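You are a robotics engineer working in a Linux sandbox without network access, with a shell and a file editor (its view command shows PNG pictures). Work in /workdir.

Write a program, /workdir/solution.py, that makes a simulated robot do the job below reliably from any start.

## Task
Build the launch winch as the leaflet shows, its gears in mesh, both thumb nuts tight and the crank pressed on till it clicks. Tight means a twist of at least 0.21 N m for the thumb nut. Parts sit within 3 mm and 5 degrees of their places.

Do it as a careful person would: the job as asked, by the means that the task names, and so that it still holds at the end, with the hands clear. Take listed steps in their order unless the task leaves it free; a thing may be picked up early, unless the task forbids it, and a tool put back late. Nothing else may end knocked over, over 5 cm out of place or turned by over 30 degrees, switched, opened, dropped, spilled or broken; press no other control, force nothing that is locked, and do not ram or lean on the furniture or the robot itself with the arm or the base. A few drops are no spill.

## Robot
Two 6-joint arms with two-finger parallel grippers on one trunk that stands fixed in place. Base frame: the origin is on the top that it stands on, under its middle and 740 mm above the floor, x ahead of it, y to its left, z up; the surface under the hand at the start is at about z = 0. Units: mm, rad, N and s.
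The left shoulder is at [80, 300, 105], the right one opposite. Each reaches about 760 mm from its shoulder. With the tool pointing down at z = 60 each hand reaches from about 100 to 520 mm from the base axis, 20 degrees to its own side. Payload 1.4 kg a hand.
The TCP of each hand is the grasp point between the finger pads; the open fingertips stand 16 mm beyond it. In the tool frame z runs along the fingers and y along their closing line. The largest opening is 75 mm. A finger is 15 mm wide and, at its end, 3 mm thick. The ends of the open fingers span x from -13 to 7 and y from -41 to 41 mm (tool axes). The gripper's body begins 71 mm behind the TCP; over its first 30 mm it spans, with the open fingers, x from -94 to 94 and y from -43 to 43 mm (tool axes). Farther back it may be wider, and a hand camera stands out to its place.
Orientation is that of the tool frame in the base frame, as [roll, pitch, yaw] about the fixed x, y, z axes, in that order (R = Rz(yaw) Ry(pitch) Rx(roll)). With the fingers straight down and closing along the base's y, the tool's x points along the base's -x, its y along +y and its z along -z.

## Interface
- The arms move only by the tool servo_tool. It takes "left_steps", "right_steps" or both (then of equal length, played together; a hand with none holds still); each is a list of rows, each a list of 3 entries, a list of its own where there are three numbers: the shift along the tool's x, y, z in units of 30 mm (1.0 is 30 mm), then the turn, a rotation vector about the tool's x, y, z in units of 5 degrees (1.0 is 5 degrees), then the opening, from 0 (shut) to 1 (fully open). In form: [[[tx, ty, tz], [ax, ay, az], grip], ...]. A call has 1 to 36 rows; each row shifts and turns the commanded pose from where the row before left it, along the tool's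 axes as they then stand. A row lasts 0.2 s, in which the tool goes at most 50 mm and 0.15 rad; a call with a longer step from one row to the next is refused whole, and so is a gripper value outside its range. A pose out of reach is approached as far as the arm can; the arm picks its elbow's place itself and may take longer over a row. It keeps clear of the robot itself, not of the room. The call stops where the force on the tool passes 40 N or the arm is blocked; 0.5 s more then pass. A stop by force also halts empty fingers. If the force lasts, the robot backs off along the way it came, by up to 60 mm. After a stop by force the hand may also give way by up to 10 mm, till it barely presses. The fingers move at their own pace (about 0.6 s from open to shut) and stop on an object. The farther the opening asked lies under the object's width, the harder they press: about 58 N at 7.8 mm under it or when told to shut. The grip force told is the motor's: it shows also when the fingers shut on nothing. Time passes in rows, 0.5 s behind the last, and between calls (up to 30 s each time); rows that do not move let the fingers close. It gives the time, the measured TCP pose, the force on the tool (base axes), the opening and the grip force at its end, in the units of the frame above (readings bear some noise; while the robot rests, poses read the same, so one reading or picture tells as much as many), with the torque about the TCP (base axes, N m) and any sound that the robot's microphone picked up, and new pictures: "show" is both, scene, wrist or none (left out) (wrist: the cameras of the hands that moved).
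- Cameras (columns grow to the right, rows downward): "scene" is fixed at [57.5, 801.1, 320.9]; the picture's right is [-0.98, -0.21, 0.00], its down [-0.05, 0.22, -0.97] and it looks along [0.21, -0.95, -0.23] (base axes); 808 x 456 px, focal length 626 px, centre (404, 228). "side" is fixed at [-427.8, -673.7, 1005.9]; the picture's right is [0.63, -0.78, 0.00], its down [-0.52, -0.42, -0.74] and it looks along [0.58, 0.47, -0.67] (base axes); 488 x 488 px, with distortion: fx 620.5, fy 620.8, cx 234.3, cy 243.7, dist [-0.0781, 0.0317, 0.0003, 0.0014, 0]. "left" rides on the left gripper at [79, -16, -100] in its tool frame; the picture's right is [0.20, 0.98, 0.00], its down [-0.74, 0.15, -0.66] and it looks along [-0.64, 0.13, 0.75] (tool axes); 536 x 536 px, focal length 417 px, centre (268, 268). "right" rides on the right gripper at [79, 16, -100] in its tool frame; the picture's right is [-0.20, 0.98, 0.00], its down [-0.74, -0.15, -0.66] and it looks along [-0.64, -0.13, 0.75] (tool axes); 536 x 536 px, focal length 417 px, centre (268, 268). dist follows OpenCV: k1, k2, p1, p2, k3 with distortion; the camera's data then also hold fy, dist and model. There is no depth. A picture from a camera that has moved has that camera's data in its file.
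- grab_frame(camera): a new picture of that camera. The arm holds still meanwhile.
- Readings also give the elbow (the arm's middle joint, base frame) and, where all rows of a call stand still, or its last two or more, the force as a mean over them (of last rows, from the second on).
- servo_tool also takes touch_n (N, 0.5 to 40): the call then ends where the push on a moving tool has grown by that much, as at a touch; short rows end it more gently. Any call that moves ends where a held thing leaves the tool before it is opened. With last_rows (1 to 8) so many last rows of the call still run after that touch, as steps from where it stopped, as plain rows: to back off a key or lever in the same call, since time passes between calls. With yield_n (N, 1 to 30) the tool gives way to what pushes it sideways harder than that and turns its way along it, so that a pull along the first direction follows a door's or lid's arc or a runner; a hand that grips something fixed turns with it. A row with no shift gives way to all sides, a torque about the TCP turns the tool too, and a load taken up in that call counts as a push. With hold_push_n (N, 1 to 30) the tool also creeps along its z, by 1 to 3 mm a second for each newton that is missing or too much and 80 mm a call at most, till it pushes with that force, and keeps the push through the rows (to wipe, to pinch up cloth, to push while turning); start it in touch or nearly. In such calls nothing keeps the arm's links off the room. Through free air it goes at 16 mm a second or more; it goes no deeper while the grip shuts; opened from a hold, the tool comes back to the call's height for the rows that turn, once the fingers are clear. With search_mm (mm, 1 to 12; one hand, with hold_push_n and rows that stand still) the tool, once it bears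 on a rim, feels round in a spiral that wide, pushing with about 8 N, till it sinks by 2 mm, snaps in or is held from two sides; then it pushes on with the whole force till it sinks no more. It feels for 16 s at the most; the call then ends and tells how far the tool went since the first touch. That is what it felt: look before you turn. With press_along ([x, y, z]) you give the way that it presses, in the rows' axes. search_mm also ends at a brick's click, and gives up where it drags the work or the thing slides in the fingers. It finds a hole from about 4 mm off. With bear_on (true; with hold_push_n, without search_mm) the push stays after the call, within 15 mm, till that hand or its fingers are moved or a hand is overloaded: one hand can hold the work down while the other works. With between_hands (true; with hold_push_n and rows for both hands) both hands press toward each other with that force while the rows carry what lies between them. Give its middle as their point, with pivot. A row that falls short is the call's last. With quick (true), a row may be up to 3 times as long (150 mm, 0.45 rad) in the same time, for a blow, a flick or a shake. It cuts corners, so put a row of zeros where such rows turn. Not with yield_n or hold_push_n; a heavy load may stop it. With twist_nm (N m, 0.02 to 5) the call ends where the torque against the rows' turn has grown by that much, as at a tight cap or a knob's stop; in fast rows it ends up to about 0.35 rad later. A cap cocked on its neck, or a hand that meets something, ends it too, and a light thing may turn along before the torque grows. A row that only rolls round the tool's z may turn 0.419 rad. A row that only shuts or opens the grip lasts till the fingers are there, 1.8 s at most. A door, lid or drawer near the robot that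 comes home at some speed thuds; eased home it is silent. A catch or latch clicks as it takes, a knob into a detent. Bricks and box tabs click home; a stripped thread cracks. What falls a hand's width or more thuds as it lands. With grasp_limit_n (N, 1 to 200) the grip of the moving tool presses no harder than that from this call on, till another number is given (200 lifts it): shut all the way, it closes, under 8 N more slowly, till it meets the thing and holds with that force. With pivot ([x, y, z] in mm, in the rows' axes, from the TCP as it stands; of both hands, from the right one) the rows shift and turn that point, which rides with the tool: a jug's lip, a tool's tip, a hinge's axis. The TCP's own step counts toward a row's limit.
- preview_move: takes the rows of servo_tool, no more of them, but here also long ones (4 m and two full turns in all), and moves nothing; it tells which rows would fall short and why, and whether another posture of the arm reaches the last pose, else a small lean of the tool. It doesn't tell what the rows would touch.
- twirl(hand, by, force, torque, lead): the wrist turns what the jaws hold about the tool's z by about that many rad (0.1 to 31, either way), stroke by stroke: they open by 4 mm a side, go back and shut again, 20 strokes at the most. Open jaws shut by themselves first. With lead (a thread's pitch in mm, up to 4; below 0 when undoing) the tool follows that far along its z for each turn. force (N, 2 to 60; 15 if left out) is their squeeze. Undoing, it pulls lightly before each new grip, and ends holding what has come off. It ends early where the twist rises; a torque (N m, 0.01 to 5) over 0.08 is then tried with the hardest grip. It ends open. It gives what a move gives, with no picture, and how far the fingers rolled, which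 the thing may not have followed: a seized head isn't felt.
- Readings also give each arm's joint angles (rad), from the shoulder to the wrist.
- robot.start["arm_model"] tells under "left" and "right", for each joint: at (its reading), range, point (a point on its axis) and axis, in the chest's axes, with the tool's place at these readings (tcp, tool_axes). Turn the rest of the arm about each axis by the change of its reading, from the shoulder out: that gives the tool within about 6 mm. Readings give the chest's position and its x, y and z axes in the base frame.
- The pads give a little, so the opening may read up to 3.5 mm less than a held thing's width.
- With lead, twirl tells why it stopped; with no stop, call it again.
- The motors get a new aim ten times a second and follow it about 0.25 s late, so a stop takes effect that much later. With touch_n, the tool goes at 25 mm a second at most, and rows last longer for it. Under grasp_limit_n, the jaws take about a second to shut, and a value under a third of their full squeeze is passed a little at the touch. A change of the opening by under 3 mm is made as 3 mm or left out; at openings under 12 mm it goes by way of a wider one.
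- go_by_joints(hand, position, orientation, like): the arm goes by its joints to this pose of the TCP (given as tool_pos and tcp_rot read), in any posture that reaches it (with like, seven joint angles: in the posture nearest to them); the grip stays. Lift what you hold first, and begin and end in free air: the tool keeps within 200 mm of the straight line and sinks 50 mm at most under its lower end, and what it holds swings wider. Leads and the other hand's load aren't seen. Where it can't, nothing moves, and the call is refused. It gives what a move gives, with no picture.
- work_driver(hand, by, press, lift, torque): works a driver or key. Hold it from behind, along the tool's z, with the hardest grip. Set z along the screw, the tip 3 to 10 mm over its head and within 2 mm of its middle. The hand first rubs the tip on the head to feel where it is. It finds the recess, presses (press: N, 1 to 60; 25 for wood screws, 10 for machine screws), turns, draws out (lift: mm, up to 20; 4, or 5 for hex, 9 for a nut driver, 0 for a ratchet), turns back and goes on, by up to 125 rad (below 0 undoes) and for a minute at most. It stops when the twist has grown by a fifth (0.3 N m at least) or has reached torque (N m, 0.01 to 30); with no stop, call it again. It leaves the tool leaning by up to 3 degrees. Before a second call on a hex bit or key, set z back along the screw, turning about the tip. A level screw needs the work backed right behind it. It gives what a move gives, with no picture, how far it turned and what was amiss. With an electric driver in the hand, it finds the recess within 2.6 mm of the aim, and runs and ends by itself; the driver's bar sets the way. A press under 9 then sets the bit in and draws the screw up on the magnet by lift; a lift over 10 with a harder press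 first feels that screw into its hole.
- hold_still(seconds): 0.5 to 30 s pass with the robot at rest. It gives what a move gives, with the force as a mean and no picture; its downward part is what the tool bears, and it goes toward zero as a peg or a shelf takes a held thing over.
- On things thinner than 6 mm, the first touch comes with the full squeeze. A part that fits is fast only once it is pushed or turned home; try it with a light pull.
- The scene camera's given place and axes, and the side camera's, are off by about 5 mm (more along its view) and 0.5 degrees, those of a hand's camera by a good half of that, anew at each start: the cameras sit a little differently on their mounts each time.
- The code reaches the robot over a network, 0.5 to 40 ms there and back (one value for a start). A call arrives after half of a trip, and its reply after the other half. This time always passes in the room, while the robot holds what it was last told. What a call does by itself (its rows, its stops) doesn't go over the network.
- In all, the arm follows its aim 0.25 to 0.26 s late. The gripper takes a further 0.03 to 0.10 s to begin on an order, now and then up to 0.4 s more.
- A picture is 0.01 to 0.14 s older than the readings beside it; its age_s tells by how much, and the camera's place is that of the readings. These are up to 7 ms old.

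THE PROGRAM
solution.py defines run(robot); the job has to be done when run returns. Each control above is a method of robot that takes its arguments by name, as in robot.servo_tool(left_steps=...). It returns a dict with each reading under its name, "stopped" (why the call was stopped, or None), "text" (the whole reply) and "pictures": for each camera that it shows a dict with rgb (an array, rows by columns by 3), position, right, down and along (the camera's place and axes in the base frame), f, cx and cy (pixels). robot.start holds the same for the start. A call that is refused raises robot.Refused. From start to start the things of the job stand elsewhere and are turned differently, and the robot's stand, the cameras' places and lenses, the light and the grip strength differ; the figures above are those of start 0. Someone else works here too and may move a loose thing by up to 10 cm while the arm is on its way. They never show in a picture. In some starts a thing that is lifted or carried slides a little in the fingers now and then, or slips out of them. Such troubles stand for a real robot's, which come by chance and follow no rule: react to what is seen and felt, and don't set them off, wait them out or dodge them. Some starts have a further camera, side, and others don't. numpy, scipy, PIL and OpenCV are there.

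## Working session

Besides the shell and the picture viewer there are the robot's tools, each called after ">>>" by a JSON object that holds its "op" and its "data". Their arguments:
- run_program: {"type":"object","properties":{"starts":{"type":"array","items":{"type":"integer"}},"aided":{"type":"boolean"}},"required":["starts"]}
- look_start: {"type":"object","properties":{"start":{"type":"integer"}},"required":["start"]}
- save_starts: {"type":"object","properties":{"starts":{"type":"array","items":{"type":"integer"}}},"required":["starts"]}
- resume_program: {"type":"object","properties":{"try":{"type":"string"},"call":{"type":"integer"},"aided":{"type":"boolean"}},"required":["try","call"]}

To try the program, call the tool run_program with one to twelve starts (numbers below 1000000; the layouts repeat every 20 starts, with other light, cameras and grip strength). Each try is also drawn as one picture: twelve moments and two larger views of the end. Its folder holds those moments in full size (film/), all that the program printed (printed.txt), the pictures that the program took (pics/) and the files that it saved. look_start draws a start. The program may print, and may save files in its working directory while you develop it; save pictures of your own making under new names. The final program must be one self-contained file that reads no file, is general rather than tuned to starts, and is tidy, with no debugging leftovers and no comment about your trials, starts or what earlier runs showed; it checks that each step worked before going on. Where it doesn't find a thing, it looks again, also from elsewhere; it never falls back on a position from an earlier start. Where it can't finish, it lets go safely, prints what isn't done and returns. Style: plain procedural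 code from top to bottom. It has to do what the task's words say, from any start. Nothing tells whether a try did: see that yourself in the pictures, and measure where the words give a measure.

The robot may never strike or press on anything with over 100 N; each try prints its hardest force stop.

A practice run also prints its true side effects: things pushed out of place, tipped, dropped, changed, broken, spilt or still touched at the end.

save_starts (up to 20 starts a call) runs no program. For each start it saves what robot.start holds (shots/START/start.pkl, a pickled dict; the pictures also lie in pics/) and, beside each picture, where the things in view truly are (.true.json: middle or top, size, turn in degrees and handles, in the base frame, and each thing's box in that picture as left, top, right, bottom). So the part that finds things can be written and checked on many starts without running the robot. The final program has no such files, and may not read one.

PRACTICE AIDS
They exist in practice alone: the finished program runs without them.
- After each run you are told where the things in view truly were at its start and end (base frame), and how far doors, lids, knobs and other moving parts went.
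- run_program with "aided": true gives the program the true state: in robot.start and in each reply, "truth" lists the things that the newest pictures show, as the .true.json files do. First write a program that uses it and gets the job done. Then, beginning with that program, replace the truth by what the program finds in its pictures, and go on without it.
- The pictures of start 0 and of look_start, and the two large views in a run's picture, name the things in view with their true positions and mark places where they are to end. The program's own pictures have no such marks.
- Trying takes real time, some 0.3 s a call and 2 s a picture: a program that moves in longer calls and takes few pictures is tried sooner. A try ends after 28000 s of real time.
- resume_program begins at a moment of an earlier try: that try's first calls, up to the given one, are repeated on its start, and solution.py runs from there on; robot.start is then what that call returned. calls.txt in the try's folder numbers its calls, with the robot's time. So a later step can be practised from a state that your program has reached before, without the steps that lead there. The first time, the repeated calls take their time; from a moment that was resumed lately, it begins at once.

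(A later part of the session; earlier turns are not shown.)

```bash
cd /workdir && cat src/a_base.py src/b_shapes.py src/c_arm.py
```

```text
"""Builds the launch winch with two soft arms, guided by the hand cameras.

The arms' readings are some degrees off, so every picture of the board also
corrects a model of the arm. Parts are found by colour and outline, measured
again in the fingers, and fitted with a light push. Units: mm, rad, N.
"""
from types import SimpleNamespace

import cv2
import numpy as np
from scipy.spatial import ConvexHull
from scipy.spatial.transform import Rotation

HANDS = ('right', 'left')
SIDE = {'right': -1.0, 'left': 1.0}
X, Y, Z = np.eye(3)
DOWN = np.diag([-1.0, 1.0, -1.0, 1.0])
DEG = np.pi / 180

world = SimpleNamespace()


class Trouble(Exception):
    """A step did not work."""


# ---------------------------------------------------------------- poses

def pose(position=(0, 0, 0), turn=(0, 0, 0)):
    """A 4 x 4 pose from a position and a rotation vector."""
    T = np.eye(4)
    T[:3, :3] = cv2.Rodrigues(np.array(turn, float))[0]
    T[:3, 3] = position
    return T


def spin(axis, angle):
    return pose(turn=np.asarray(axis) * angle)


def inverse(T):
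    return np.linalg.inv(T)


def carry(T, points):
    return np.asarray(points, float) @ T[:3, :3].T + T[:3, 3]


def turn_of(T):
    return Rotation.from_matrix(T[:3, :3]).as_rotvec()


def offset(A, B):
    """The shift and turn that lead from pose A to pose B, in A's axes."""
    D = inverse(A) @ B
    return np.r_[D[:3, 3], turn_of(D)]


def nudged(T, step):
    return T @ pose(step[:3], step[3:])


def shifted(T, shift):
    return pose(shift) @ T


def turned_about(T, point, turn):
    return pose(point, turn) @ pose(-np.asarray(point)) @ T


def between(A, B, share):
    return nudged(A, offset(A, B) * share)


def unit(v):
    return v / (np.linalg.norm(v, axis=-1, keepdims=True) + 1e-12)


def angle_between(a, b):
    return np.arccos(np.clip(unit(a) @ unit(b), -1, 1))


def aligned(T, axis):
    """T turned about its origin, the shortest way, till its z is that axis."""
    return turned_about(T, T[:3, 3], unit(np.cross(T[:3, 2], axis)) * angle_between(T[:3, 2], axis))


def wrapped(angle, period=2 * np.pi):
    return (angle + period / 2) % period - period / 2


def heading(v):
    return np.arctan2(v[1], v[0])


def tool_turn(yaw, lean):
    """Fingers down, the camera looking toward yaw, the tips leaning ahead."""
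    return spin(Z, yaw) @ spin(Y, -lean) @ DOWN


# ---------------------------------------------------------------- the kit

def prism(radius, low, high, at=(0, 0), half=(0, 0), teeth=0, rims='tb', step=2.0):
    """An upright cylinder, gear or rounded slab; rims tells which of its edges show."""
    return SimpleNamespace(radius=radius, low=low, high=high, at=np.array(at, float),
                           half=np.array(half, float), teeth=teeth, rims=rims, step=step)


def ring(radius, height, at=(0, 0), half=(0, 0), step=2.0):
    """A line on a surface, such as a hole's rim."""
    return prism(radius, height, height, at, half, rims='t', step=step)


BOARD_TOP, PLATE_TOP, POST_TOP, STUD_TOP = 8.6, 26.6, 72.6, 92.6
BOARD_MIDDLE, BOARD_HALF = np.array([35.0, 0.0]), np.array([150.0, 320.0])
HOLES, HOLE_DEPTH = (57.0, 17.0, -23.0, -63.0), 14.0
POSTS = (105.0, -105.0)
RACK, RACK_TOP = [(-60.0, y) for y in (178.0, 214.0, 250.0, 286.0)], 21.5
BRIDGE_REST = (123.0, 0.0, 18.6)
PEG = (130.0, 200.0)
KNOB = 23.8
TOOTH_DEPTH, TOOTH_TIP, TOOTH_ROOT = 4.05, 0.093, 0.334
FIRST_TOOTH = {12: 0.0, 28: np.pi / 28}
WHEEL, SMALL_WHEEL = prism(30, 0.8, 7.6, teeth=28), prism(14.1, 7.6, 17.2, teeth=12, rims='t')

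SHAPES = {
    'mat': [prism(1, 0, BOARD_TOP - 0.3, BOARD_MIDDLE, BOARD_HALF - 1, rims=''),
            ring(0.1, BOARD_TOP, BOARD_MIDDLE, BOARD_HALF - 4.1, step=8)],
    'frame': [prism(8.3, BOARD_TOP, PLATE_TOP - 0.3, half=(27.7, 111.7), rims='t', step=5),
              *[ring(radius, PLATE_TOP + 0.3, (0, HOLES[0])) for radius in (8.7, 12.2)],
              *[ring(radius, PLATE_TOP + 0.3, (0, HOLES[3])) for radius in (10.0, 12.9)],
              *[ring(4.8, PLATE_TOP - 0.7, (0, y), step=3) for y in HOLES],
              *[prism(8, PLATE_TOP, POST_TOP, (0, y), rims='t', step=3) for y in POSTS],
              *[prism(3.9, POST_TOP, STUD_TOP - 1, (0, y), rims='') for y in POSTS],
              prism(3, BOARD_TOP, RACK_TOP - 0.2, (-60, 232), (11, 67), rims='t', step=5),
              *[ring(5.7, RACK_TOP - 0.3, at, step=3) for at in RACK],
              *[prism(0.5, BOARD_TOP, BRIDGE_REST[2], (123, y), (19.5, 4.5), rims='') for y in (85, -85)],
              prism(4.4, BOARD_TOP, 17, PEG, rims='t')],
    'axle': [prism(5, 1.7, 68.3), ring(3.5, 70), ring(3.5, 0)],
    'pinion': [prism(5, 1.7, 15, rims='b'), ring(3.5, 0), prism(14.1, 15.2, 22.6, teeth=12),
               prism(7.9, 22.6, 59.2, rims='t'), prism(5, 59.2, 82.5, rims='t'), ring(3.5, 84)],
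    'short spacer': [prism(9, 0.4, 8.6), ring(5.4, 8.8), ring(5.4, 0.2)],
    'tall spacer': [prism(9, 0.4, 17.6), ring(5.4, 17.8), ring(5.4, 0.2)],
    'blue gear': [WHEEL, SMALL_WHEEL, prism(8, 17.2, 44.5, rims='t'), ring(5.05, 44.6)],
    'green gear': [WHEEL, SMALL_WHEEL, prism(8, 17.2, 35.5, rims='t'), ring(5.05, 35.6)],
    'drum': [WHEEL, prism(15.1, 7.6, 24.7, rims='b'), prism(19.1, 24.7, 26.5), ring(5.05, 26.7)],
    'bridge': [prism(13.1, 0.5, 6.5, half=(0, 105), rims='b', step=4), ring(13.1, 7.6, half=(0, 105), step=4),
               *[ring(5.2, 6.5, (0, y), step=3) for y in HOLES], *[ring(4.1, 6.5, (0, y), step=3) for y in POSTS],
               *[ring(radius, 8.1, (0, y), step=3) for radius in (7.8, 11.0) for y in HOLES[::3]]],
    'nut': [prism(7.6, 0.3, 5.2, rims='b'), prism(13.5, 5.2, 13.6), ring(4, 13.7)],
    'crank': [prism(10.7, 0.1, 17.1), ring(5.3, 0), prism(0.5, 12.4, 17, (19.1, 0), (9.7, 5.4)),
              prism(6.4, 21, 35, (KNOB, 0), rims=''), prism(4.3, 17, 39, (KNOB, 0), rims='t', step=2.5)],
}


def tooth_radius(p, angle):
    """A gear's radius at this angle."""
    from_tooth = np.abs(wrapped((angle - FIRST_TOOTH[p.teeth]) * p.teeth)) / (2 * np.pi)
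    return p.radius - TOOTH_DEPTH * np.clip((from_tooth - TOOTH_TIP) / (TOOTH_ROOT - TOOTH_TIP), 0, 1)


def side_distance(p, xy, toothed=False):
    """How far these points lie outside a prism's outline."""
    x, y = xy[..., 0] - p.at[0], xy[..., 1] - p.at[1]
    radius = tooth_radius(p, np.arctan2(y, x)) if toothed and p.teeth else p.radius
    dx, dy = np.abs(x) - p.half[0], np.abs(y) - p.half[1]
    return np.hypot(np.maximum(dx, 0), np.maximum(dy, 0)) + np.minimum(np.maximum(dx, dy), 0) - radius


def solids(kind):
    return [p for p in SHAPES[kind] if p.high > p.low]


def distance_to(kind, T, points):
    """How far these points lie outside a thing."""
    local = carry(inverse(T), points)
    nearest = np.full(local.shape[:-1], np.inf)
    for p in solids(kind):
        side = side_distance(p, local)
        end = np.maximum(p.low - local[..., 2], local[..., 2] - p.high)
        outside = np.hypot(np.maximum(side, 0), np.maximum(end, 0))
        nearest = np.minimum(nearest, outside + np.minimum(np.maximum(side, end), 0))
    return nearest


def outline(p):
    """A prism's outline as a closed polygon, counter-clockwise."""
    if p.teeth:
        corners = np.arange(p.teeth)[:, None] + np.array([-TOOTH_ROOT, -TOOTH_TIP, TOOTH_TIP, TOOTH_ROOT])
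        angle = FIRST_TOOTH[p.teeth] + corners.ravel() * 2 * np.pi / p.teeth
        return p.at + tooth_radius(p, angle)[:, None] * np.c_[np.cos(angle), np.sin(angle)]
    angle = (np.arange(64) + 0.5) * np.pi / 32
    way = np.c_[np.cos(angle), np.sin(angle)]
    return p.at + p.radius * way + np.sign(way) * p.half


def rim_samples(p):
    """Points along a prism's outline and the outline's direction there."""
    corners = outline(p)
    sides = np.roll(corners, -1, 0) - corners
    if p.teeth:
        flank = np.tile([0, 0, 2, 2], p.teeth) + 4 * np.repeat(np.arange(p.teeth), 4)
        share = np.tile([0.3, 0.75, 0.25, 0.7], p.teeth)
        return corners[flank] + share[:, None] * sides[flank], unit(sides[flank])
    ends = np.cumsum(np.linalg.norm(sides, axis=1))
    count = max(10, int(ends[-1] / p.step))
    way = (np.arange(count) + 0.5) * ends[-1] / count
    index = np.searchsorted(ends, way)
    along = unit(sides[index])
    return corners[index] + sides[index] - along * (ends[index] - way)[:, None], along


def at_height(xy, height):
    return np.c_[xy, np.full(len(xy), float(height))]


def edges_of(kind, T, eye):
    """Points on a thing's rims and flanks as seen from the eye, with their directions, in its own axes."""
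    eye = carry(inverse(T), eye)
    points, ways = [], []
    for p in SHAPES[kind]:
        xy, along = rim_samples(p)
        for rim, height in (('t', p.high), ('b', p.low)):
            if rim in p.rims:
                points.append(at_height(xy, height))
                ways.append(at_height(along, 0))
        reach = np.linalg.norm(eye[:2] - p.at)
        if p.high - p.low > 3 and not p.teeth and not p.half.any() and reach > 2 * p.radius:
            heights = np.arange(p.low + 1, p.high - 0.9, p.step)
            for angle in heading(eye[:2] - p.at) + np.array([1, -1]) * np.arccos(p.radius / reach):
                spot = p.at + p.radius * np.array([np.cos(angle), np.sin(angle)])
                points.append(np.c_[np.tile(spot, (len(heights), 1)), heights])
                ways.append(np.tile(Z, (len(heights), 1)))
    return np.vstack(points), np.vstack(ways)


def hidden_by(kind, T, eye, points, margin):
    """Which points the thing hides from the eye, were it thicker by the margin."""
    back = inverse(T)
    start = carry(back, points)
    ray = carry(back, eye) - start
    rise = np.where(np.abs(ray[:, 2]) < 1e-6, 1e-6, ray[:, 2])
    clear = (0.8 + 3 * max(margin, 0)) / np.linalg.norm(ray, axis=1)
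    hidden = np.zeros(len(start), bool)
    for p in solids(kind):
        a, b = (p.low + 0.1 - start[:, 2]) / rise, (p.high - 0.1 - start[:, 2]) / rise
        first, last = np.maximum(np.minimum(a, b), clear), np.minimum(np.maximum(a, b), 1)
        closest = ((p.at - start[:, :2]) * ray[:, :2]).sum(1) / ((ray[:, :2] ** 2).sum(1) + 1e-9)
        shares = np.c_[np.linspace(first, last, 5).T, np.clip(closest, first, last)]
        depth = side_distance(p, start[:, None, :2] + shares[..., None] * ray[:, None, :2], True).min(1)
        hidden |= (first < last) & (depth < margin)
    return hidden


# A finger's corners in tool axes, y counted from its gripping face.
FINGER = {name: np.array(corner) for name, corner in dict(
    tip_near=(6.4, 0, 14.7), tip_far=(-5.0, 0.1, 15.0), tip_back=(6.0, 2.8, 14.8), knuckle=(5.9, 7.5, -12.0),
    back=(6.2, 22.3, -48.0), pad_far=(-17.6, 0.1, 1.1), flank_far=(-52.6, 2.5, -37.5), root_near=(7.0, 3.3, -66.0),
    root_back=(6.5, 26.0, -66.0), root_far=(-78.0, 4.0, -66.0), root_far_back=(-78.0, 22.0, -66.0)).items()}
FINGER_PIECES = (('tip_near', 'tip_far', 'tip_back', 'knuckle', 'pad_far', 'flank_far', 'root_near'),
                 ('knuckle', 'back', 'flank_far', 'root_near', 'root_back', 'root_far', 'root_far_back'))
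RAIL, SLIDER = np.array([4.8, 0, -72.9]), np.array([11.2, 0, -66.7])


def finger_corners(names, side, opening):
    return (np.array([FINGER[name] for name in names]) + [0, opening / 2, 0]) * [1, side, 1]


# ---------------------------------------------------------------- the arms

JOINTS = [0, 1, 3, 4, 5, 6]
SAG = np.array([0, -0.5, 0.2, -1.5, -3.0, 0]) * DEG
ARM_DOUBT = np.r_[np.array([0.7, 1.0, 1.0, 2.0, 2.0, 2.5]) * DEG, np.array([0.01, 0.8, 0.8, 1.2, 1.5, 0.3]) * DEG,
                  [0.3, 0.3, 0.8], np.full(3, 0.2 * DEG), [1.5, 1.0, 1.0]]
JOINT_NOISE = np.array([0.06, 0.05, 0.05, 0.07, 0.1, 0.12]) * DEG
ARM_STATES = len(ARM_DOUBT)


def read_tool(hand, reply=None):
    reply = reply or world.reply
    return pose(reply[hand + '_tool_pos'], Rotation.from_euler('xyz', reply[hand + '_tcp_rot']).as_rotvec())


def axes_pose(axes, position):
    return pose(position, Rotation.from_matrix(np.array(axes).T).as_rotvec())


def make_arm(start, hand):
    """The arm's chain, from the model that the robot gives."""
    model = start['arm_model'][hand]
    chest = axes_pose(start['chest axes'], start['chest position'])
    arm = SimpleNamespace(hand=hand, at=np.array(model['at'])[JOINTS], limits=np.array(model['range'])[JOINTS],
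                          points=carry(chest, np.array(model['point'])[JOINTS]),
                          axes=unit(np.array(model['axis'])[JOINTS] @ chest[:3, :3].T),
                          tool=chest @ axes_pose(model['tool_axes'], model['tcp']), held=None, grip=1.0,
                          parked=False, grey=None, slip=np.eye(4), failures=[])
    arm.screws = [np.vstack([np.c_[np.cross(np.eye(3), axis), np.cross(point, axis)], np.zeros(4)])
                  for point, axis in zip(arm.points, arm.axes)]
    base, shoulder, elbow, wrist, cross, roll = arm.points
    centre = cross + arm.axes[4] * ((roll - cross) @ arm.axes[4])
    arm.centre = carry(inverse(arm.tool), centre)
    arm.shoulder = np.array([np.linalg.norm((shoulder - base)[:2]), shoulder[2]])
    arm.lengths = np.linalg.norm([elbow - shoulder, wrist - elbow, centre - wrist], axis=1)
    arm.signs = np.sign(np.sum(arm.axes * [Z, Y, Y, Y, X, Z], axis=1))
    arm.zero = arm.at - arm.signs * link_angles(arm, arm.tool[None])[0]
    picture = start['pictures'][hand]
    camera = axes_pose([picture['right'], picture['down'], picture['along']], picture['position'])
    arm.mount = inverse(read_tool(hand, start)) @ camera
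    arm.states = slice(HANDS.index(hand) * ARM_STATES, (HANDS.index(hand) + 1) * ARM_STATES)
    return arm


def link_angles(arm, tools):
    """The angles between the links for these tool poses; nan where they are out of reach."""
    centre = tools[:, :3, :3] @ arm.centre + tools[:, :3, 3] - arm.points[0] * [1, 1, 0]
    swing = np.arctan2(centre[:, 1], centre[:, 0])
    R = Rotation.from_rotvec(-swing[:, None] * Z).as_matrix() @ tools[:, :3, :3] @ DOWN[:3, :3]
    pitch, tip = np.arctan2(R[:, 0, 2], R[:, 2, 2]), -np.arcsin(np.clip(R[:, 1, 2], -1, 1))
    roll = np.arctan2(R[:, 1, 0], R[:, 1, 1])
    upper, fore, hand = arm.lengths
    out = np.hypot(centre[:, 0], centre[:, 1]) + hand * np.sin(pitch) - arm.shoulder[0]
    up = centre[:, 2] + hand * np.cos(pitch) - arm.shoulder[1]
    cosine = (out ** 2 + up ** 2 - upper ** 2 - fore ** 2) / (2 * upper * fore)
    bend = np.arccos(np.where(np.abs(cosine) < 1, cosine, np.nan))
    lift = np.arctan2(out, up) - np.arctan2(fore * np.sin(bend), upper + fore * np.cos(bend))
    return np.c_[swing, lift, bend, pitch - lift - bend, tip, roll]


def joints_for(arm, tools):
    return arm.zero + arm.signs * link_angles(arm, np.reshape(tools, (-1, 4, 4)))


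def chain(arm, joints):
    """The tool's pose, and each joint's point and axis, for one or many sets of joint angles."""
    T, points, axes = np.eye(4), [], []
    for i, (point, axis) in enumerate(zip(arm.points, arm.axes)):
        angle = (joints[..., i] - arm.at[i])[..., None, None]
        T = T @ (np.eye(4) + np.sin(angle) * arm.screws[i] + (1 - np.cos(angle)) * arm.screws[i] @ arm.screws[i])
        points.append(T[..., :3, :3] @ point + T[..., :3, 3])
        axes.append(T[..., :3, :3] @ axis)
    return T @ arm.tool, np.stack(points, -2), np.stack(axes, -2)


def joint_errors(arm, joints, state):
    """By how much the joints truly differ from their readings: offsets, and sag under the hand's weight."""
    T, points, axes = chain(arm, joints)
    levers = np.cross(axes, (T @ [-30, 0, -130, 1])[..., None, :3] - points)[..., 2] / 300
    return state[:6] + (SAG + state[6:12]) * levers


def true_tool(arm, joints, state=None):
    state = world.state[arm.states] if state is None else state
    return shifted(chain(arm, joints + joint_errors(arm, joints, state))[0], state[18:21])


def readings_for(arm, tools):
    """What the joints read when the tool truly has these poses; nan where they are out of reach."""
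    state = world.state[arm.states]
    joints = joints_for(arm, shifted(tools, -state[18:21]))
    return joints - joint_errors(arm, joints - state[:6], state)


def leeway(arm, joints):
    """How far the nearest joint is from the end of its range."""
    return np.nan_to_num(np.minimum(joints - arm.limits[:, 0], arm.limits[:, 1] - joints), nan=-1).min(-1)


def joints_now(arm):
    return joints_for(arm, read_tool(arm.hand))[0]


def tool_now(arm):
    """The tool's true pose: the model's, and what the last picture showed it to be off by."""
    return arm.slip @ true_tool(arm, joints_now(arm))


def camera_mount(arm, state=None):
    state = world.state[arm.states] if state is None else state
    return nudged(arm.mount, state[12:18])


def board_pose(state=None):
    x, y, z, yaw = (world.state if state is None else state)[-4:]
    return pose((x, y, z), Z * yaw)
```

```bash
cd /workdir && cat src/h_search.py src/j_hands.py
```

```text
# ---------------------------------------------------------------- looking about

# How far the tool leans, how high over a point it is and how far short of it, for a close look.
CLOSE_LOOKS = ((4, 60, 25), (4, 90, 45), (20, 70, 30), (32, 80, 40), (-10, 90, 50), (10, 130, 80), (25, 130, 100))


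def outlooks(arm):
    """High poses from which the hand's camera overlooks the table."""
    tools = []
    for swing in SIDE[arm.hand] * np.arange(-100, 41, 20) * DEG:
        for radius, height, lean in ((230, 180, 0), (260, 210, 15), (330, 145, 0), (370, 175, 15), (450, 140, 20)):
            spot = arm.points[0] * [1, 1, 0] + (radius * np.cos(swing), radius * np.sin(swing), height)
            tools += [pose(spot) @ tool_turn(swing, lean * DEG) @ spin(Z, roll * DEG) for roll in (-105, -70, -35, 0, 35, 70, 105)]
    tools = np.array(tools)
    joints = readings_for(arm, tools)
    fitting = leeway(arm, joints) > JOINT_MARGIN
    return tools[fitting][free_room(arm, joints[fitting]) > 25]


def spots_in_sight(view, camera, spots):
    """Which of these spots the camera shows near enough, with room round them: a frame's, till that is found."""
    away, span = spots - camera[:3, 3], 18 if world.board_found else 85
    seen = (np.linalg.norm(away, axis=1) < 400) & (unit(away)[:, 2] < -0.45) & (away @ camera[:3, 2] > 50)
    for shift in ((18, span, 0), (18, -span, 0), (-18, span, 0), (-18, -span, 0), (0, 0, 40)):
        seen &= in_sight(view, project(view, camera, spots + shift))
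    return seen


def best_outlook(spots, weights, arms):
    """The arm and the pose that show most of the weighted spots, for little travel."""
    options = []
    for arm in arms:
        now = tool_now(arm)
        for tool in outlooks(arm):
            camera = tool @ camera_mount(arm)
            nearness = 1.4 - np.linalg.norm(spots - camera[:3, 3], axis=1) / 500
            shown = (weights * nearness)[spots_in_sight(arm.lens, camera, spots)].sum()
            way = np.linalg.norm(tool[:3, 3] - now[:3, 3]) + 150 * np.linalg.norm(offset(now, tool)[3:]) + 300 * arm.parked
            options.append((shown / (1 + way / 1500 + setback(arm, tool[None])[0]) * world.chance.uniform(0.85, 1), arm, tool))
    return max(options, key=lambda option: option[0])[1:]


def look_over(spots, weights, arms=None):
    """Takes the picture that shows most of the weighted spots, and lowers the weights of those it shows."""
    arm, tool = best_outlook(spots, weights, arms or world.arms.values())
    weights[spots_in_sight(arm.lens, tool @ camera_mount(arm), spots)] *= 0.08
    arm.grip = 1.0
    travel(arm, tool)
    return look(arm)


def table_spots():
    """Spots on the table where a part may lie."""
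    spots = at_height(grid(700, 20), 10)
    spots = spots[(spots[:, 0] > -30) & (spots[:, 0] < 560)]
    if world.board_found:
        spots = spots[room_in_bounds(np.array([pose(spot) for spot in spots]), np.zeros((1, 4))) > -10]
    return spots


def frame_hint(picture):
    """Roughly where the frame stands, going by the orange bridge beside it in the fixed camera's picture."""
    view = SimpleNamespace(focal=picture['f'], centre=np.array([picture['cx'], picture['cy']]))
    spots = np.dstack([*np.meshgrid(np.arange(200, 480, 4), np.arange(-500, 500, 4)), np.full((250, 70), 25)])
    pixels = project(view, axes_pose([picture['right'], picture['down'], picture['along']], picture['position']), spots)
    red, green, blue = np.moveaxis(np.log(sample(np.float32(picture['rgb']), pixels) + 8), 2, 0)
    orange = (red - green > 0.55) & (green - blue > 0.5) & (np.abs(pixels - view.centre) < view.centre).all(-1)
    bar = cv2.GaussianBlur(np.float32(orange), (0, 0), sigmaX=3, sigmaY=22, borderType=cv2.BORDER_CONSTANT)
    return spots.reshape(-1, 3)[bar.argmax()] - BRIDGE_REST


def get_bearings():
    """Finds the board, and lets each camera see the frame well so that its arm's model is corrected."""
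    spots = table_spots()
    weights = np.exp(-((spots[:, 0] - 280) / 130) ** 2 - (spots[:, 1] / 400) ** 2)
    weights += 30 * np.exp(-(np.linalg.norm(spots - frame_hint(world.robot.start['pictures']['scene']), axis=1) / 40) ** 2)
    for _ in range(24):
        if not world.board_found:
            look_over(spots, weights)
    if not world.board_found:
        raise Trouble('the frame is not to be found')
    if not loose_parts('bridge'):
        world.parts.append(new_part('bridge', board_pose() @ pose(BRIDGE_REST)))
    for arm in sorted(world.arms.values(), key=lambda arm: arm.parked):
        marks = [(0, y, PLATE_TOP) for y in (*HOLES, *HOLES[::3], *POSTS)]
        weights, good = np.ones(len(marks)), 0
        for _ in range(6):
            if good < 2:
                good += look_over(carry(board_pose(), marks), weights, [arm]).registered
                weights += 0.1 * world.chance.random(len(marks))


def likely_spots():
    """The spots on the table, weighted by how near to the board they are."""
    spots = table_spots()
    margin = np.abs(carry(inverse(board_pose()), spots)[:, :2] - BOARD_MIDDLE) - BOARD_HALF
    return spots, np.exp(-(np.maximum(margin.max(1), 0) / 90) ** 2)


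def survey():
    """Looks the board and its surroundings over, so that all that stands there is known."""
    spots, weights = likely_spots()
    for _ in range(10):
        if weights.mean() > 0.09:
            look_over(spots, weights)


def look_closely(point):
    """Takes a picture of a point from near by."""
    options = []
    for arm in world.arms.values():
        tools = np.array([pose(point + up * Z) @ tool_turn(yaw, lean * DEG) @ pose(aside * X) for yaw in ANY_WAY
                          for lean, up, aside in CLOSE_LOOKS])
        joints = readings_for(arm, tools)
        fitting = leeway(arm, joints) > JOINT_MARGIN
        for tool, room in zip(tools[fitting], free_room(arm, joints[fitting]) if fitting.any() else ()):
            eye = (tool @ camera_mount(arm))[:3, 3]
            hidden = any(hidden_by(kind, T, eye, point[None], 3.0)[0] for kind, T in obstacles() if np.linalg.norm(T[:3, 3] - point) > 30)
            if room > 18:
                cost = np.linalg.norm(eye - point) / 100 + hidden + 0.3 * arm.parked + setback(arm, tool[None])[0] + world.chance.uniform(0, 0.5)
                options.append((cost + 0.2 * np.linalg.norm(offset(tool_now(arm), tool)[3:]), arm, tool))
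    if not options:
        raise Trouble('the place is out of reach')
    _, arm, tool = min(options, key=lambda option: option[0])
    arm.grip = 1.0
    travel(arm, tool)
    return look(arm)


def inspect(part):
    """Looks closely at a part that was seen from afar, and forgets it if it isn't there."""
    if look_closely(place_of(part)).number != part.view:
        forget(part)
    part.distance = min(part.distance, NEAR)


def locate(kind, toward):
    """A loose part of this kind, the nearer to this point the better; looks about for one if none is known."""
    spots, weights = likely_spots()
    if world.missed is not None:
        weights += 12 * np.exp(-(np.linalg.norm((spots - world.missed)[:, :2], axis=1) / 90) ** 2)
    if kind == 'axle' and not world.axle_lost:
        weights += 8 * (np.linalg.norm(spots - carry(board_pose(), (*RACK[1], 0)), axis=1) < 60)
    for looks in range(30):
        strayed = kind == 'axle' and world.axle_lost and sum(part.kind == kind for part in world.parts) < 3
        if loose_parts(kind) and not (strayed and looks < 5):
            return max(loose_parts(kind), key=lambda part: part.merit - part.distance / 1500
                       - np.linalg.norm(place_of(part) - toward) / 1000)
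        twins = [part for part in world.parts if not part.fixed and part.distance > NEAR and 'spacer' in part.kind]
        if twins and 'spacer' in kind:
            inspect(twins[0])
        else:
            world.axle_lost |= kind == 'axle' and looks > 2
            weights += 0.02 * weights.max() * (looks % 10 == 9)
            look_over(spots, weights)
    raise Trouble(f'no {kind} is to be found')
# ---------------------------------------------------------------- taking hold

def centred(in_hand, hold):
    """The axes of the held spot once the fingers have shut on it, and the part's pose in the hand then."""
    T = in_hand @ hold.frame
    T = aligned(T, unit(T[:3, 2] * [1, 0, 1]))
    T[1, 3] = 0
    spot = axes_pose([np.cross(Y, T[:3, 2]), Y, T[:3, 2]], T[:3, 3])
    if hold.flat:
        T = spot @ spin(Z, np.pi * (T[1, 1] < 0))
    return spot, T @ inverse(hold.frame)


def doubt_about(spot, T, spread):
    """The covariance, in a pose's own axes, for shifts and turns of this spread in another spot's axes."""
    M = inverse(T) @ spot
    A = np.kron(np.eye(2), M[:3, :3])
    A[:3, 3:] = np.cross(M[:3, 3], M[:3, :3].T).T
    return A @ np.diag(np.square(spread)) @ A.T


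def slides_seen(view, kind, in_hand, spot, down):
    """The poses that a part has most likely slid or swung to between the fingers."""
    mount = camera_mount(view.arm)
    points, ways = edges_of(kind, in_hand, mount[:3, 3])
    shown = ~hidden_by(kind, in_hand, mount[:3, 3], carry(in_hand, points), -0.15)
    points, ways = (each[shown][::1 + shown.sum() // 130] for each in (points, ways))
    down = unit(down * [1, 0, 1])
    shifts = np.array([way * (down + aside * np.cross(Y, down)) for way in np.arange(-6, 26, 0.8) for aside in np.arange(-3, 4) * 0.06])
    trials = []
    for angle in np.arange(-30, 31, 1.5):
        T = spot @ spin(Y, angle * DEG) @ inverse(spot) @ in_hand
        normals = pixels_and_normals(view, inverse(T) @ mount, points, ways)[1]
        moved = carry(T, points) + shifts[:, None]
        pixels, weights = project(view, mount, moved), before_hand(view, mount, moved) * rarity(normals)
        step = np.linalg.norm(sample(view.tones, pixels + 1.5 * normals) - sample(view.tones, pixels - 1.5 * normals), axis=2)
        scores = (np.minimum(step, 1.0) * weights).sum(1) / (weights.sum(1) + 0.2) - 0.001 * abs(angle)
        trials.append((scores.max(), shifted(T, shifts[scores.argmax()])))
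    return [T for _, T in sorted(trials, key=lambda trial: -trial[0])[:3]]


def measure_held(view):
    """Fits the held part in the picture, also where it has slid in the fingers."""
    held = view.arm.held
    tool, others = view.camera @ inverse(camera_mount(view.arm)), things_in(view, but=held)
    yaw = 0.4 if held.hold.flat else 5

    def fit(start, centre, slide, turn):
        spot, centre = centred(centre, held.hold)
        doubt = doubt_about(spot, centre, (slide, 0.3, slide, 0.4 * DEG, turn * DEG, yaw * DEG))
        T, found = fit_part(view, held.kind, tool @ start, doubt, others, tool @ centre)
        return found, inverse(tool) @ T

    held.found, T = fit(held.pose, held.taken, 1.0, 1.5)
    if held.found < 0.7:
        starts = slides_seen(view, held.kind, held.pose, centred(held.pose, held.hold)[0], -tool[2, :3])
        found, slid = max([fit(start, start, 1.0, 2.0) for start in starts] + [(0, T)], key=lambda each: each[0])
        if found > max(held.found + 0.15, 0.55):
            held.found, held.taken, T = found, slid, slid
    if held.found > 0.45:
        held.pose = T


def look(arm, about=True):
    """Takes a picture and brings what is known of the arm, its load and (if asked) the loose parts up to date."""
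    view = photograph(arm)
    if arm.held:
        measure_held(view)
    view.registered = (world.board_found and (register(view) > 0 or register(view, play=7) > 0)
                       or arm.grey is None and find_board(view))
    if view.registered:
        arm.slip = view.camera @ inverse(true_tool(arm, view.joints) @ camera_mount(arm))
        balance_white(view)
    view.camera = tool_now(arm) @ camera_mount(arm)
    if arm.grey is not None:
        view.paints = paints(view)
        if about:
            see_parts(view)
            see_axles(view)
            if world.axle_lost:
                see_stray_axles(view)
    return view


def held_pose(arm):
    return tool_now(arm) @ arm.held.pose


def seen_again(view, part):
    """The part as a close picture shows it. If the frame is out of sight, its height corrects the arm's."""
    seen = [other for other in loose_parts(part.kind) if other.view == view.number
            and np.linalg.norm(place_of(other) - place_of(part)) < 130]
    if not any(other is part for other in seen):
        world.missed = place_of(part)
        if part.view != view.number:
            forget(part)
    if not seen:
        raise Trouble(f'the {part.kind} is not where it was')
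    part = min(seen, key=lambda other: np.linalg.norm(place_of(other) - place_of(part)))
    points = part_balls(part.kind, part.pose)[:, :3]
    gap = (points[:, 2] - support_at(part.kind, points)).min() - 0.4
    if not view.registered and abs(gap) < 7:
        view.arm.slip, part.pose = shifted(view.arm.slip, -gap * Z), shifted(part.pose, -gap * Z)
    return part


def reach_down(arm, tool):
    """Brings the open fingers round a part, feeling their way."""
    glide(arm, moved_out(tool, 28))
    for out in (12, 4, 0, 0):
        if miss(arm, tool) > 1.0 and feel(arm, moved_out(tool, out), 4, 9):
            rise(arm, 2.5)
            if miss(arm, tool) > 6:
                raise Trouble('the fingers met something over the part')
            break
    if world.reply[arm.hand + '_contact_force'][2] > 3.5:
        rise(arm, 2)


def close_on(arm, part, hold):
    """Shuts the fingers on a part, a second time if the picture doesn't show it square between them."""
    for last in (False, True):
        in_hand = centred(inverse(tool_now(arm)) @ part.pose, hold)[1]
        arm.held = SimpleNamespace(kind=part.kind, pose=in_hand, taken=in_hand, hold=hold, found=0.0,
                                   fingers=finger_depths(arm, hold.width))
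        set_opening(arm, 0)
        if not holding(arm):
            raise Trouble(f'the {part.kind} is not in the fingers')
        look(arm, about=False)
        if last or arm.held.found + FAINT.get(part.kind, 0) > 0.61:
            return
        set_opening(arm, hold.width + GAP)


def pick_up(part, plan):
    """Takes a part by the planned grasp, after a close look, and lifts it clear."""
    arm, kind = plan.arm, part.kind
    for _ in range(4):
        arm.grip = (plan.hold.width + 2 * GAP + 16) / FULL_OPENING
        travel(arm, moved_out(plan.tool, 40))
        part = seen_again(look(arm), part)
        plan = plan_carry(part, plan.goal, [arm]) if part.kind == kind else None
        if plan is None:
            raise Trouble(f'the {kind} cannot be taken as it lies')
        if miss(arm, moved_out(plan.tool, 40)) < 20:
            break
    else:
        raise Trouble(f'the {kind} does not hold still')
    part.pose, arm.grip = plan.pose, (plan.hold.width + 2 * GAP) / FULL_OPENING
    reach_down(arm, plan.tool)
    forget(part)
    close_on(arm, part, plan.hold)
    for out, pace in ((18, 6), (22, 12)):
        glide(arm, moved_out(tool_now(arm), out), pace)
    if not holding(arm):
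        raise Trouble(f'the {kind} has left the fingers')


def let_go(arm, up):
    """Opens the fingers and lifts the hand clear; the part is taken to be where it was held."""
    part = new_part(arm.held.kind, held_pose(arm))
    set_opening(arm, arm.held.hold.width + GAP)
    arm.held = None
    world.parts.append(part)
    glide(arm, moved_out(tool_now(arm), up), 8)
    return part
```

```bash
cd /workdir && cat src/k_fit.py src/l_fasten.py src/m_job.py
```

```text
# ---------------------------------------------------------------- fitting a part

def tool_over(arm, goal, height, aside=(0, 0)):
    """The tool's pose, near its present one, that has the held part this high over its place."""
    seat = goal_pose(goal)
    T = aligned(held_pose(arm), seat[:3, 2])
    if goal.period:
        T = T @ spin(Z, wrapped(offset(T, seat)[5], goal.period))
    T[:3, 3] = seat[:3, 3] + (*aside, height)
    return T @ inverse(arm.held.pose)


def height_over(arm, goal):
    return held_pose(arm)[2, 3] - goal_pose(goal)[2, 3]


def off_line(arm, goal, aside=(0, 0)):
    """How far the held part's foot is from being in line with its place, in mm; turns count as well."""
    gap = offset(held_pose(arm), tool_over(arm, goal, height_over(arm, goal), aside) @ arm.held.pose)
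    lever = 90 if arm.held.kind == 'bridge' else 35
    return max(np.linalg.norm(gap[:3]), lever * np.linalg.norm(gap[3:]))


def bring(arm, goal):
    """Carries the held part to high over its place; again if it has slid in the fingers meanwhile."""
    for _ in range(4):
        taken = arm.held.taken
        cost, tool = best_place(arm, arm.held.pose, arm.held.hold.width, goal, obstacles())
        if not np.isfinite(cost):
            raise Trouble(f'the {arm.held.kind} cannot be set down as it is held')
        travel(arm, shifted(tool, (goal.entry + HOVER) * Z))
        look(arm, about=False)
        if not holding(arm):
            raise Trouble(f'the {arm.held.kind} has left the fingers')
        if arm.held.taken is taken:
            return


def line_up(arm, goal, aside):
    """Comes down in steps to just over where the part engages, correcting by a picture at each."""
    clearest = 0.0
    for gap, within in ((14, 0), (8, 0), (4.5, 0.7), (3.5, 0.8), (3, 0.9), (2.5, 1.0), (2.5, 1.2), (2.5, 0)):
        if gap > height_over(arm, goal) - goal.entry + 2 and gap > 5:
            continue
        target = tool_over(arm, goal, goal.entry + gap, aside)
        if gap < 5:
            target = between(tool_over_here(arm, goal, goal.entry + gap), target, 0.75)
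        if feel(arm, target, 4, 8):
            rise(arm, 8)
        look(arm, about=False)
        clearest = max(clearest, arm.held.found)
        if off_line(arm, goal, aside) < within:
            break
    if clearest < 0.48:
        raise Trouble(f'the {arm.held.kind} is not to be seen in the fingers')


def tool_over_here(arm, goal, height):
    return shifted(tool_now(arm), (height - height_over(arm, goal)) * Z)


def lower(arm, goal, height, pace, push):
    """Lowers the held part straight down to this height over its place; tells whether it met something first."""
    return feel(arm, tool_over_here(arm, goal, height), pace, push)


def engage(arm, goal):
    """Gets the held part into its hole or onto its shaft, trying a little aside if it stays on the rim.

    Where the rim is felt higher than it was seen, the goal is taken to be that much higher.
    """
    depth = min(6.0, goal.entry)
    for aside in [(0, 0), (0, 0), (1.2, 0), (-0.6, 1.1), (-0.6, -1.1), (0, 0), (0.6, 1.1), (0.6, -1.1), (-1.2, 0)]:
        line_up(arm, goal, aside)
        lower(arm, goal, goal.entry - depth - 1, 1.5, 6)
        look(arm, about=False)
        if height_over(arm, goal) < goal.entry - 0.58 * depth:
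            return
        goal.at = shifted(goal.at, np.clip(height_over(arm, goal) - goal.entry - 1, 0, 3) * Z)
        rise(arm, 11, 6)
        look(arm, about=False)
    raise Trouble(f'the {arm.held.kind} does not go in')


def wiggle(arm, angle):
    """Turns the held part to and fro about its own axis."""
    part, tool = held_pose(arm), tool_now(arm)
    turns = [turned_about(tool, part[:3, 3], part[:3, 2] * angle * share) for share in (0.5, 1, 0.5, 0, -0.5, -1, -0.5, 0)]
    send(arm, rows_to(arm, turns, 1.0), twist_nm=0.8)


def slide_home(arm, goal):
    """Lowers an engaged part till it sits, working it to and fro where it sticks."""
    for attempt in range(7):
        if height_over(arm, goal) > 13:
            lower(arm, goal, 11, 4, 12)
        lower(arm, goal, -3, 1.5, 7)
        look(arm, about=False)
        lack = tips_lack(arm, tool_over_here(arm, goal, 0)[None], arm.held.hold.width, obstacles())[0]
        if height_over(arm, goal) < (5.0 if arm.held.kind == 'crank' else 1.8 + np.clip(lack - 1, 0, 4)):
            rise(arm, 1.5)
            return
        rise(arm, 2)
        wiggle(arm, (1 if arm.held.kind == 'bridge' else 7) * DEG)
    raise Trouble(f'the {arm.held.kind} does not go home')


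def put_down(arm, goal):
    """Sets the held part down on a free spot."""
    bring(arm, goal)
    if not lower(arm, goal, 8, 4, 8):
        lower(arm, goal, -6, 1.5, 5)
    rise(arm, 1)
    world.axle_lost |= arm.held.kind == 'axle'
    world.missed = place_of(let_go(arm, 40))
    look(arm)


def set_aside(arm):
    """Sets the held part down on the mat, as nearly upright as the grip allows."""
    held = new_part(arm.held.kind, held_pose(arm))
    spots = sorted(free_spots(held), key=lambda spot: np.linalg.norm(spot - place_of(held))
                   + 2 * abs(np.linalg.norm((spot - arm.points[0])[:2]) - 300))
    upright, hanging = aligned(held.pose, Z), aligned(tool_now(arm), -Z) @ arm.held.pose
    if held.kind == 'bridge':
        goals = [bridge_rest()]
    else:
        goals = [make_goal(resting(held.kind, pose(turn=turn_of(between(upright, hanging, share))), spot), 0, (0,), swings=ANY_WAY)
                 for share in (0, 0.25, 0.5, 0.75, 1) for spot in spots[:24:4]]
    for goal in goals:
        if np.isfinite(best_place(arm, arm.held.pose, arm.held.hold.width, goal, obstacles())[0]):
            return put_down(arm, goal)
    raise Trouble(f'there is no room to set the {held.kind} down')


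def lift_out(arm, by):
    """Lifts the hand straight up, as far as it reaches and nothing holds it back."""
    for _ in range(int(by / 15) + 1):
        tool = shifted(tool_now(arm), 15 * Z)
        if leeway(arm, readings_for(arm, tool)[0]) < 0.02 or send(arm, rows_to(arm, [tool], 5), touch_n=20):
            return
# ---------------------------------------------------------------- the nuts and the crank

PITCH, NUT_WIDTH, THREAD = 1.25, 27.0, 8.0
TWIST = 0.42
HUB_TOP, SNAP = 17.1, 2.0


def round_nut(seat, height, yaws):
    """The tool's poses for holding a nut that is this high over its seat."""
    return np.array([pose(seat + (height + 18.5) * Z) @ tool_turn(yaw, 0) for yaw in np.atleast_1d(yaws)])


def best_sweep(nut, seat):
    """The arm that can turn farthest round a nut, and its headings from a stroke's start to its end."""
    yaws, sweeps = np.arange(720, 0, -7.5) * DEG, []
    for arm in world.arms.values():
        stages = [round_nut(seat, height, yaws) for height in (0, 12, 30)]
        costs = awkwardness(arm, stages, NUT_WIDTH + 2 * GAP, obstacles(but=nut))
        for count in (21, 17, 13, 9):
            worst = np.lib.stride_tricks.sliding_window_view(costs, count).max(1)
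            sweeps.append((worst.min() - count / 3 + arm.parked, arm, yaws[worst.argmin():][:count]))
    cost, arm, yaws = min(sweeps, key=lambda sweep: sweep[0])
    if not np.isfinite(cost):
        raise Trouble('the nut is out of reach')
    return arm, yaws


def twist_felt(arm):
    return world.reply[arm.hand + '_wrist_torque'][2]


def grip_nut(arm, tool, opening):
    """Brings the open fingers round the nut and closes them."""
    for _ in range(3):
        if miss(arm, tool) > 2:
            glide(arm, tool, 6)
    if abs(set_opening(arm, opening) - NUT_WIDTH + 1.5) > 3:
        raise Trouble('the nut is not between the fingers')


def tighten(arm, free):
    """Turns the gripped nut on, a little at a time, till the twist beyond the free one is enough; tells whether it is."""
    twists = []
    for _ in range(22):
        send(arm, [row(arm, np.r_[0, 0, 0, 0, 0, 2.5 * DEG]), row(arm), row(arm)])
        twists.append(twist_felt(arm) - free)
        if len(twists) > 2 and np.mean(twists[-2:]) > TWIST:
            return True
    return np.mean(twists[-5:]) > 0.7 * TWIST


def screw_down(nut):
    """Turns a nut down its stud, stroke by stroke, and tightens it."""
    seat = carry(board_pose(), (0, nut.step.y, nut.step.seat - THREAD))
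    arm, yaws = best_sweep(nut, seat)
    height, free, seated = nut.pose[2, 3] - seat[2], [0.04], False
    arm.grip = (NUT_WIDTH + 2 * GAP) / FULL_OPENING
    travel(arm, round_nut(seat, height + 24, yaws[0])[0])
    look(arm, about=False)
    if feel(arm, round_nut(seat, height + 8, yaws[0])[0], 4, 8) or feel(arm, round_nut(seat, height, yaws[0])[0], 3, 8):
        raise Trouble('the fingers met something over the nut')
    for stroke in range(round(2.5 * THREAD / PITCH * 2 * np.pi / np.ptp(yaws))):
        if (stroke % 4 == 0 or seated) and check_place(look(arm, about=False), nut):
            seat = carry(board_pose(), (0, nut.step.y, nut.step.seat - THREAD))
            height = (height + nut.pose[2, 3] - seat[2]) / 2
        seated &= height < 2
        grip_nut(arm, round_nut(seat, height, yaws[0])[0], 0 if seated else NUT_WIDTH - 3.5)
        before, tight = tool_now(arm), seated and tighten(arm, np.median(free))
        if not seated:
            seated = bool(send(arm, rows_to(arm, round_nut(seat, height - 0.3, yaws[1:]), 12), twist_nm=0.16))
            free += [] if seated else [twist_felt(arm)]
        turned = offset(before, tool_now(arm))[5]
        height = max(height - turned * PITCH / (2 * np.pi), 0)
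        nut.pose[2, 3] = seat[2] + height
        set_opening(arm, NUT_WIDTH + 2 * GAP)
        if tight:
            return rise(arm, 30)
        back = yaws[yaws > yaws[0] - max(turned, 0.01)][::-1]
        send(arm, rows_to(arm, round_nut(seat, height, back), 12) + [row(arm)])
    raise Trouble('the nut does not get tight')


def press_home(crank):
    """Presses on the crank's hub with shut fingers till it clicks."""
    top = carry(board_pose(), (0, crank.step.y, crank.step.seat + HUB_TOP))
    tools = np.array([pose(top) @ tool_turn(yaw, lean * DEG) @ pose((-0.7, 0, -15)) for yaw in ANY_WAY for lean in (0, 8)])
    options = [(cost + arm.parked + abs(tool[2, 0]) * 5, arm, tool) for arm in world.arms.values() for cost, tool
               in zip(awkwardness(arm, [shifted(tools, up * Z) for up in (4, 20, 40)], 0, obstacles()), tools)]
    cost, arm, tool = min(options, key=lambda option: option[0])
    if not np.isfinite(cost):
        raise Trouble('the crank is out of reach')
    world.sounds = ''
    travel(arm, shifted(tool, 40 * Z))
    set_opening(arm, 0)
    for push in (24, 33):
        for up in (18, 8, 4):
            look(arm, about=False)
            feel(arm, shifted(tool, up * Z), 4, 8)
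        feel(arm, shifted(tool_now(arm), -36 * Z), 1.5, push)
        rise(arm, shifted(tool, 36 * Z)[2, 3] - tool_now(arm)[2, 3], 8)
        if 'snap' in world.sounds or 'click' in world.sounds:
            crank.pose[2, 3] = top[2] - HUB_TOP - SNAP
            return
    raise Trouble('the crank does not click')
# ---------------------------------------------------------------- the job

SHAFT_FOOT = PLATE_TOP - HOLE_DEPTH
AXLE_TOP, PINION_TOP, BRIDGE_TOP = SHAFT_FOOT + 70, SHAFT_FOOT + 84, POST_TOP + 8
ATTEMPTS = 8


def make_step(kind, y, seat, mouth, driver=None):
    """A part, its place along the frame, and its foot's height where it comes to rest and where it engages."""
    return SimpleNamespace(kind=kind, y=y, seat=seat, mouth=mouth, driver=driver)


STEPS = [*[make_step('axle', y, SHAFT_FOOT, PLATE_TOP) for y in HOLES[1:]],
         make_step('pinion', HOLES[0], SHAFT_FOOT, PLATE_TOP),
         make_step('short spacer', HOLES[2], PLATE_TOP, AXLE_TOP),
         make_step('tall spacer', HOLES[3], PLATE_TOP, AXLE_TOP),
         make_step('blue gear', HOLES[1], PLATE_TOP, AXLE_TOP, driver='pinion'),
         make_step('green gear', HOLES[2], PLATE_TOP + 9, AXLE_TOP, driver='blue gear'),
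         make_step('drum', HOLES[3], PLATE_TOP + 18, AXLE_TOP, driver='green gear'),
         make_step('bridge', 0, POST_TOP, PINION_TOP),
         *[make_step('nut', y, BRIDGE_TOP + THREAD, STUD_TOP) for y in POSTS],
         make_step('crank', HOLES[0], BRIDGE_TOP + 2.4 + SNAP, PINION_TOP)]
FASTEN = {'nut': screw_down, 'crank': press_home}


def goal_of(step):
    """A step's goal; a gear is to come with its gaps facing its driver's teeth."""
    seat, entry = board_pose() @ pose((0, step.y, step.seat)), step.mouth - step.seat
    if step.driver:
        driver = next(part for part in world.parts if part.fixed and part.kind == step.driver)
        phase = wrapped(heading((inverse(board_pose()) @ driver.pose)[:3, 0]) + FIRST_TOOTH[12] + np.pi / 2, 2 * np.pi / 12)
        return make_goal(seat @ spin(Z, np.pi / 2 - phase * 12 / 28 - FIRST_TOOTH[28] - np.pi / 28), entry, period=2 * np.pi / 28)
    return make_goal(seat, entry, (0,), 2 * np.pi) if step.kind == 'bridge' else make_goal(seat, entry)


def fetch(kind, goal):
    """Takes a part of this kind so that it can go to its goal, by way of a free spot if that is better. Gives the arm."""
    for relays in range(6):
        part = locate(kind, goal_pose(goal)[:3, 3])
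        plan = plan_carry(part, goal)
        if not plan or plan.cost > UNCLEAR and relays < 4:
            if part.distance > NEAR:
                inspect(part)
                continue
            plan = cheapest((plan, best_relay(part, goal)))
        if not plan:
            raise Trouble(f'the {kind} cannot be taken as it lies')
        pick_up(part, plan)
        if plan.goal is goal:
            return plan.arm
        put_down(plan.arm, plan.goal)
    raise Trouble(f'the {kind} cannot be brought within reach')


def confirm(part, view=None):
    """Makes sure that a fitted part is in its place, by this picture or by some closer ones."""
    if not (view and check_place(view, part)) and not any(check_place(look_closely(place_of(part)), part) for _ in range(3)):
        forget(part)
        world.missed = place_of(part)
        raise Trouble(f'the {part.kind} has not stayed in its place')


def set_in(step):
    """Fetches a step's part, fits it, and sees that it stays there."""
    goal = goal_of(step)
    arm = fetch(step.kind, goal)
    bring(arm, goal)
    engage(arm, goal)
    slide_home(arm, goal)
    part = let_go(arm, 24 + goal.entry / 4)
    part.pose = aligned(part.pose, Z)
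    part.pose[:3, 3] = carry(board_pose(), (0, step.y, step.seat))
    part.fixed, part.step = True, step
    world.axle_lost &= sum(part.kind == 'axle' and (part.fixed or in_rack(part)) for part in world.parts) < 3
    confirm(part, look(arm, about=False))
    return part


def do_step(step):
    """Does what is left of one step of the leaflet."""
    part = next((part for part in world.parts if part.step is step), None)
    if part:
        confirm(part)
    else:
        part = set_in(step)
    if step.kind in FASTEN:
        FASTEN[step.kind](part)


def persist(action, *arguments):
    """Does something, trying again after a mishap."""
    for attempt in range(ATTEMPTS):
        try:
            if attempt:
                recover()
            return action(*arguments)
        except (Trouble, world.robot.Refused) as trouble:
            print(f'Trying again: {trouble}.')
            if world.aim:
                world.aim[0].failures.append(world.aim[1])
            world.aim = None
    raise Trouble('there were too many mishaps')


def recover():
    """After a mishap: notes a part that was lost, lifts the hands clear and sets down what they still hold."""
    allow_for_shift()
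    for arm in world.arms.values():
        if arm.held and not holding(arm):
            world.axle_lost |= arm.held.kind == 'axle'
            world.missed, arm.held = held_pose(arm)[:3, 3], None
        if not arm.held and world.reply[arm.hand + '_grasp_force'] > 5:
            set_opening(arm, opening_of(arm) + GAP)
        lowest = carry(tool_now(arm), moving_balls(arm, opening_of(arm))[:, :3])[:, 2].min()
        if not arm.parked and lowest < PINION_TOP + 10:
            lift_out(arm, PINION_TOP + 10 - lowest)
        if arm.held:
            set_aside(arm)


def begin(robot):
    """Sets up what is known of the arms and their cameras."""
    start = robot.start
    world.robot, world.reply, world.parts, world.pictures, world.sounds = robot, start, [], 0, ''
    world.board_found, world.axle_lost, world.missed, world.aim = False, False, None, None
    world.chance = np.random.default_rng(0)
    world.state = np.zeros(2 * ARM_STATES + 4)
    world.doubt = np.diag(np.r_[ARM_DOUBT, ARM_DOUBT, BOARD_DOUBT] ** 2)
    world.arms = {hand: make_arm(start, hand) for hand in HANDS}
    world.farthest = max(read_tool(hand)[0, 3] for hand in HANDS) + 40
    for arm in world.arms.values():
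        view = make_view(arm, start['pictures'][arm.hand])
        calibrate_mount(arm, [view])
        place_view(view)
        arm.lens = SimpleNamespace(size=view.size, focal=view.focal, centre=view.centre, mask=view.mask)


def clear_away():
    for arm in world.arms.values():
        park(arm)


def run(robot):
    begin(robot)
    undone = list(STEPS)
    try:
        persist(get_bearings)
        persist(survey)
        while undone:
            persist(do_step, undone[0])
            undone.pop(0)
        print('The winch is built.')
    except Trouble as trouble:
        print(f'Giving up, as {trouble}. Not done: ' + ', '.join(step.kind for step in undone))
    try:
        if undone:
            persist(recover)
        persist(clear_away)
    except Trouble:
        print('The hands could not be taken clear.')
```

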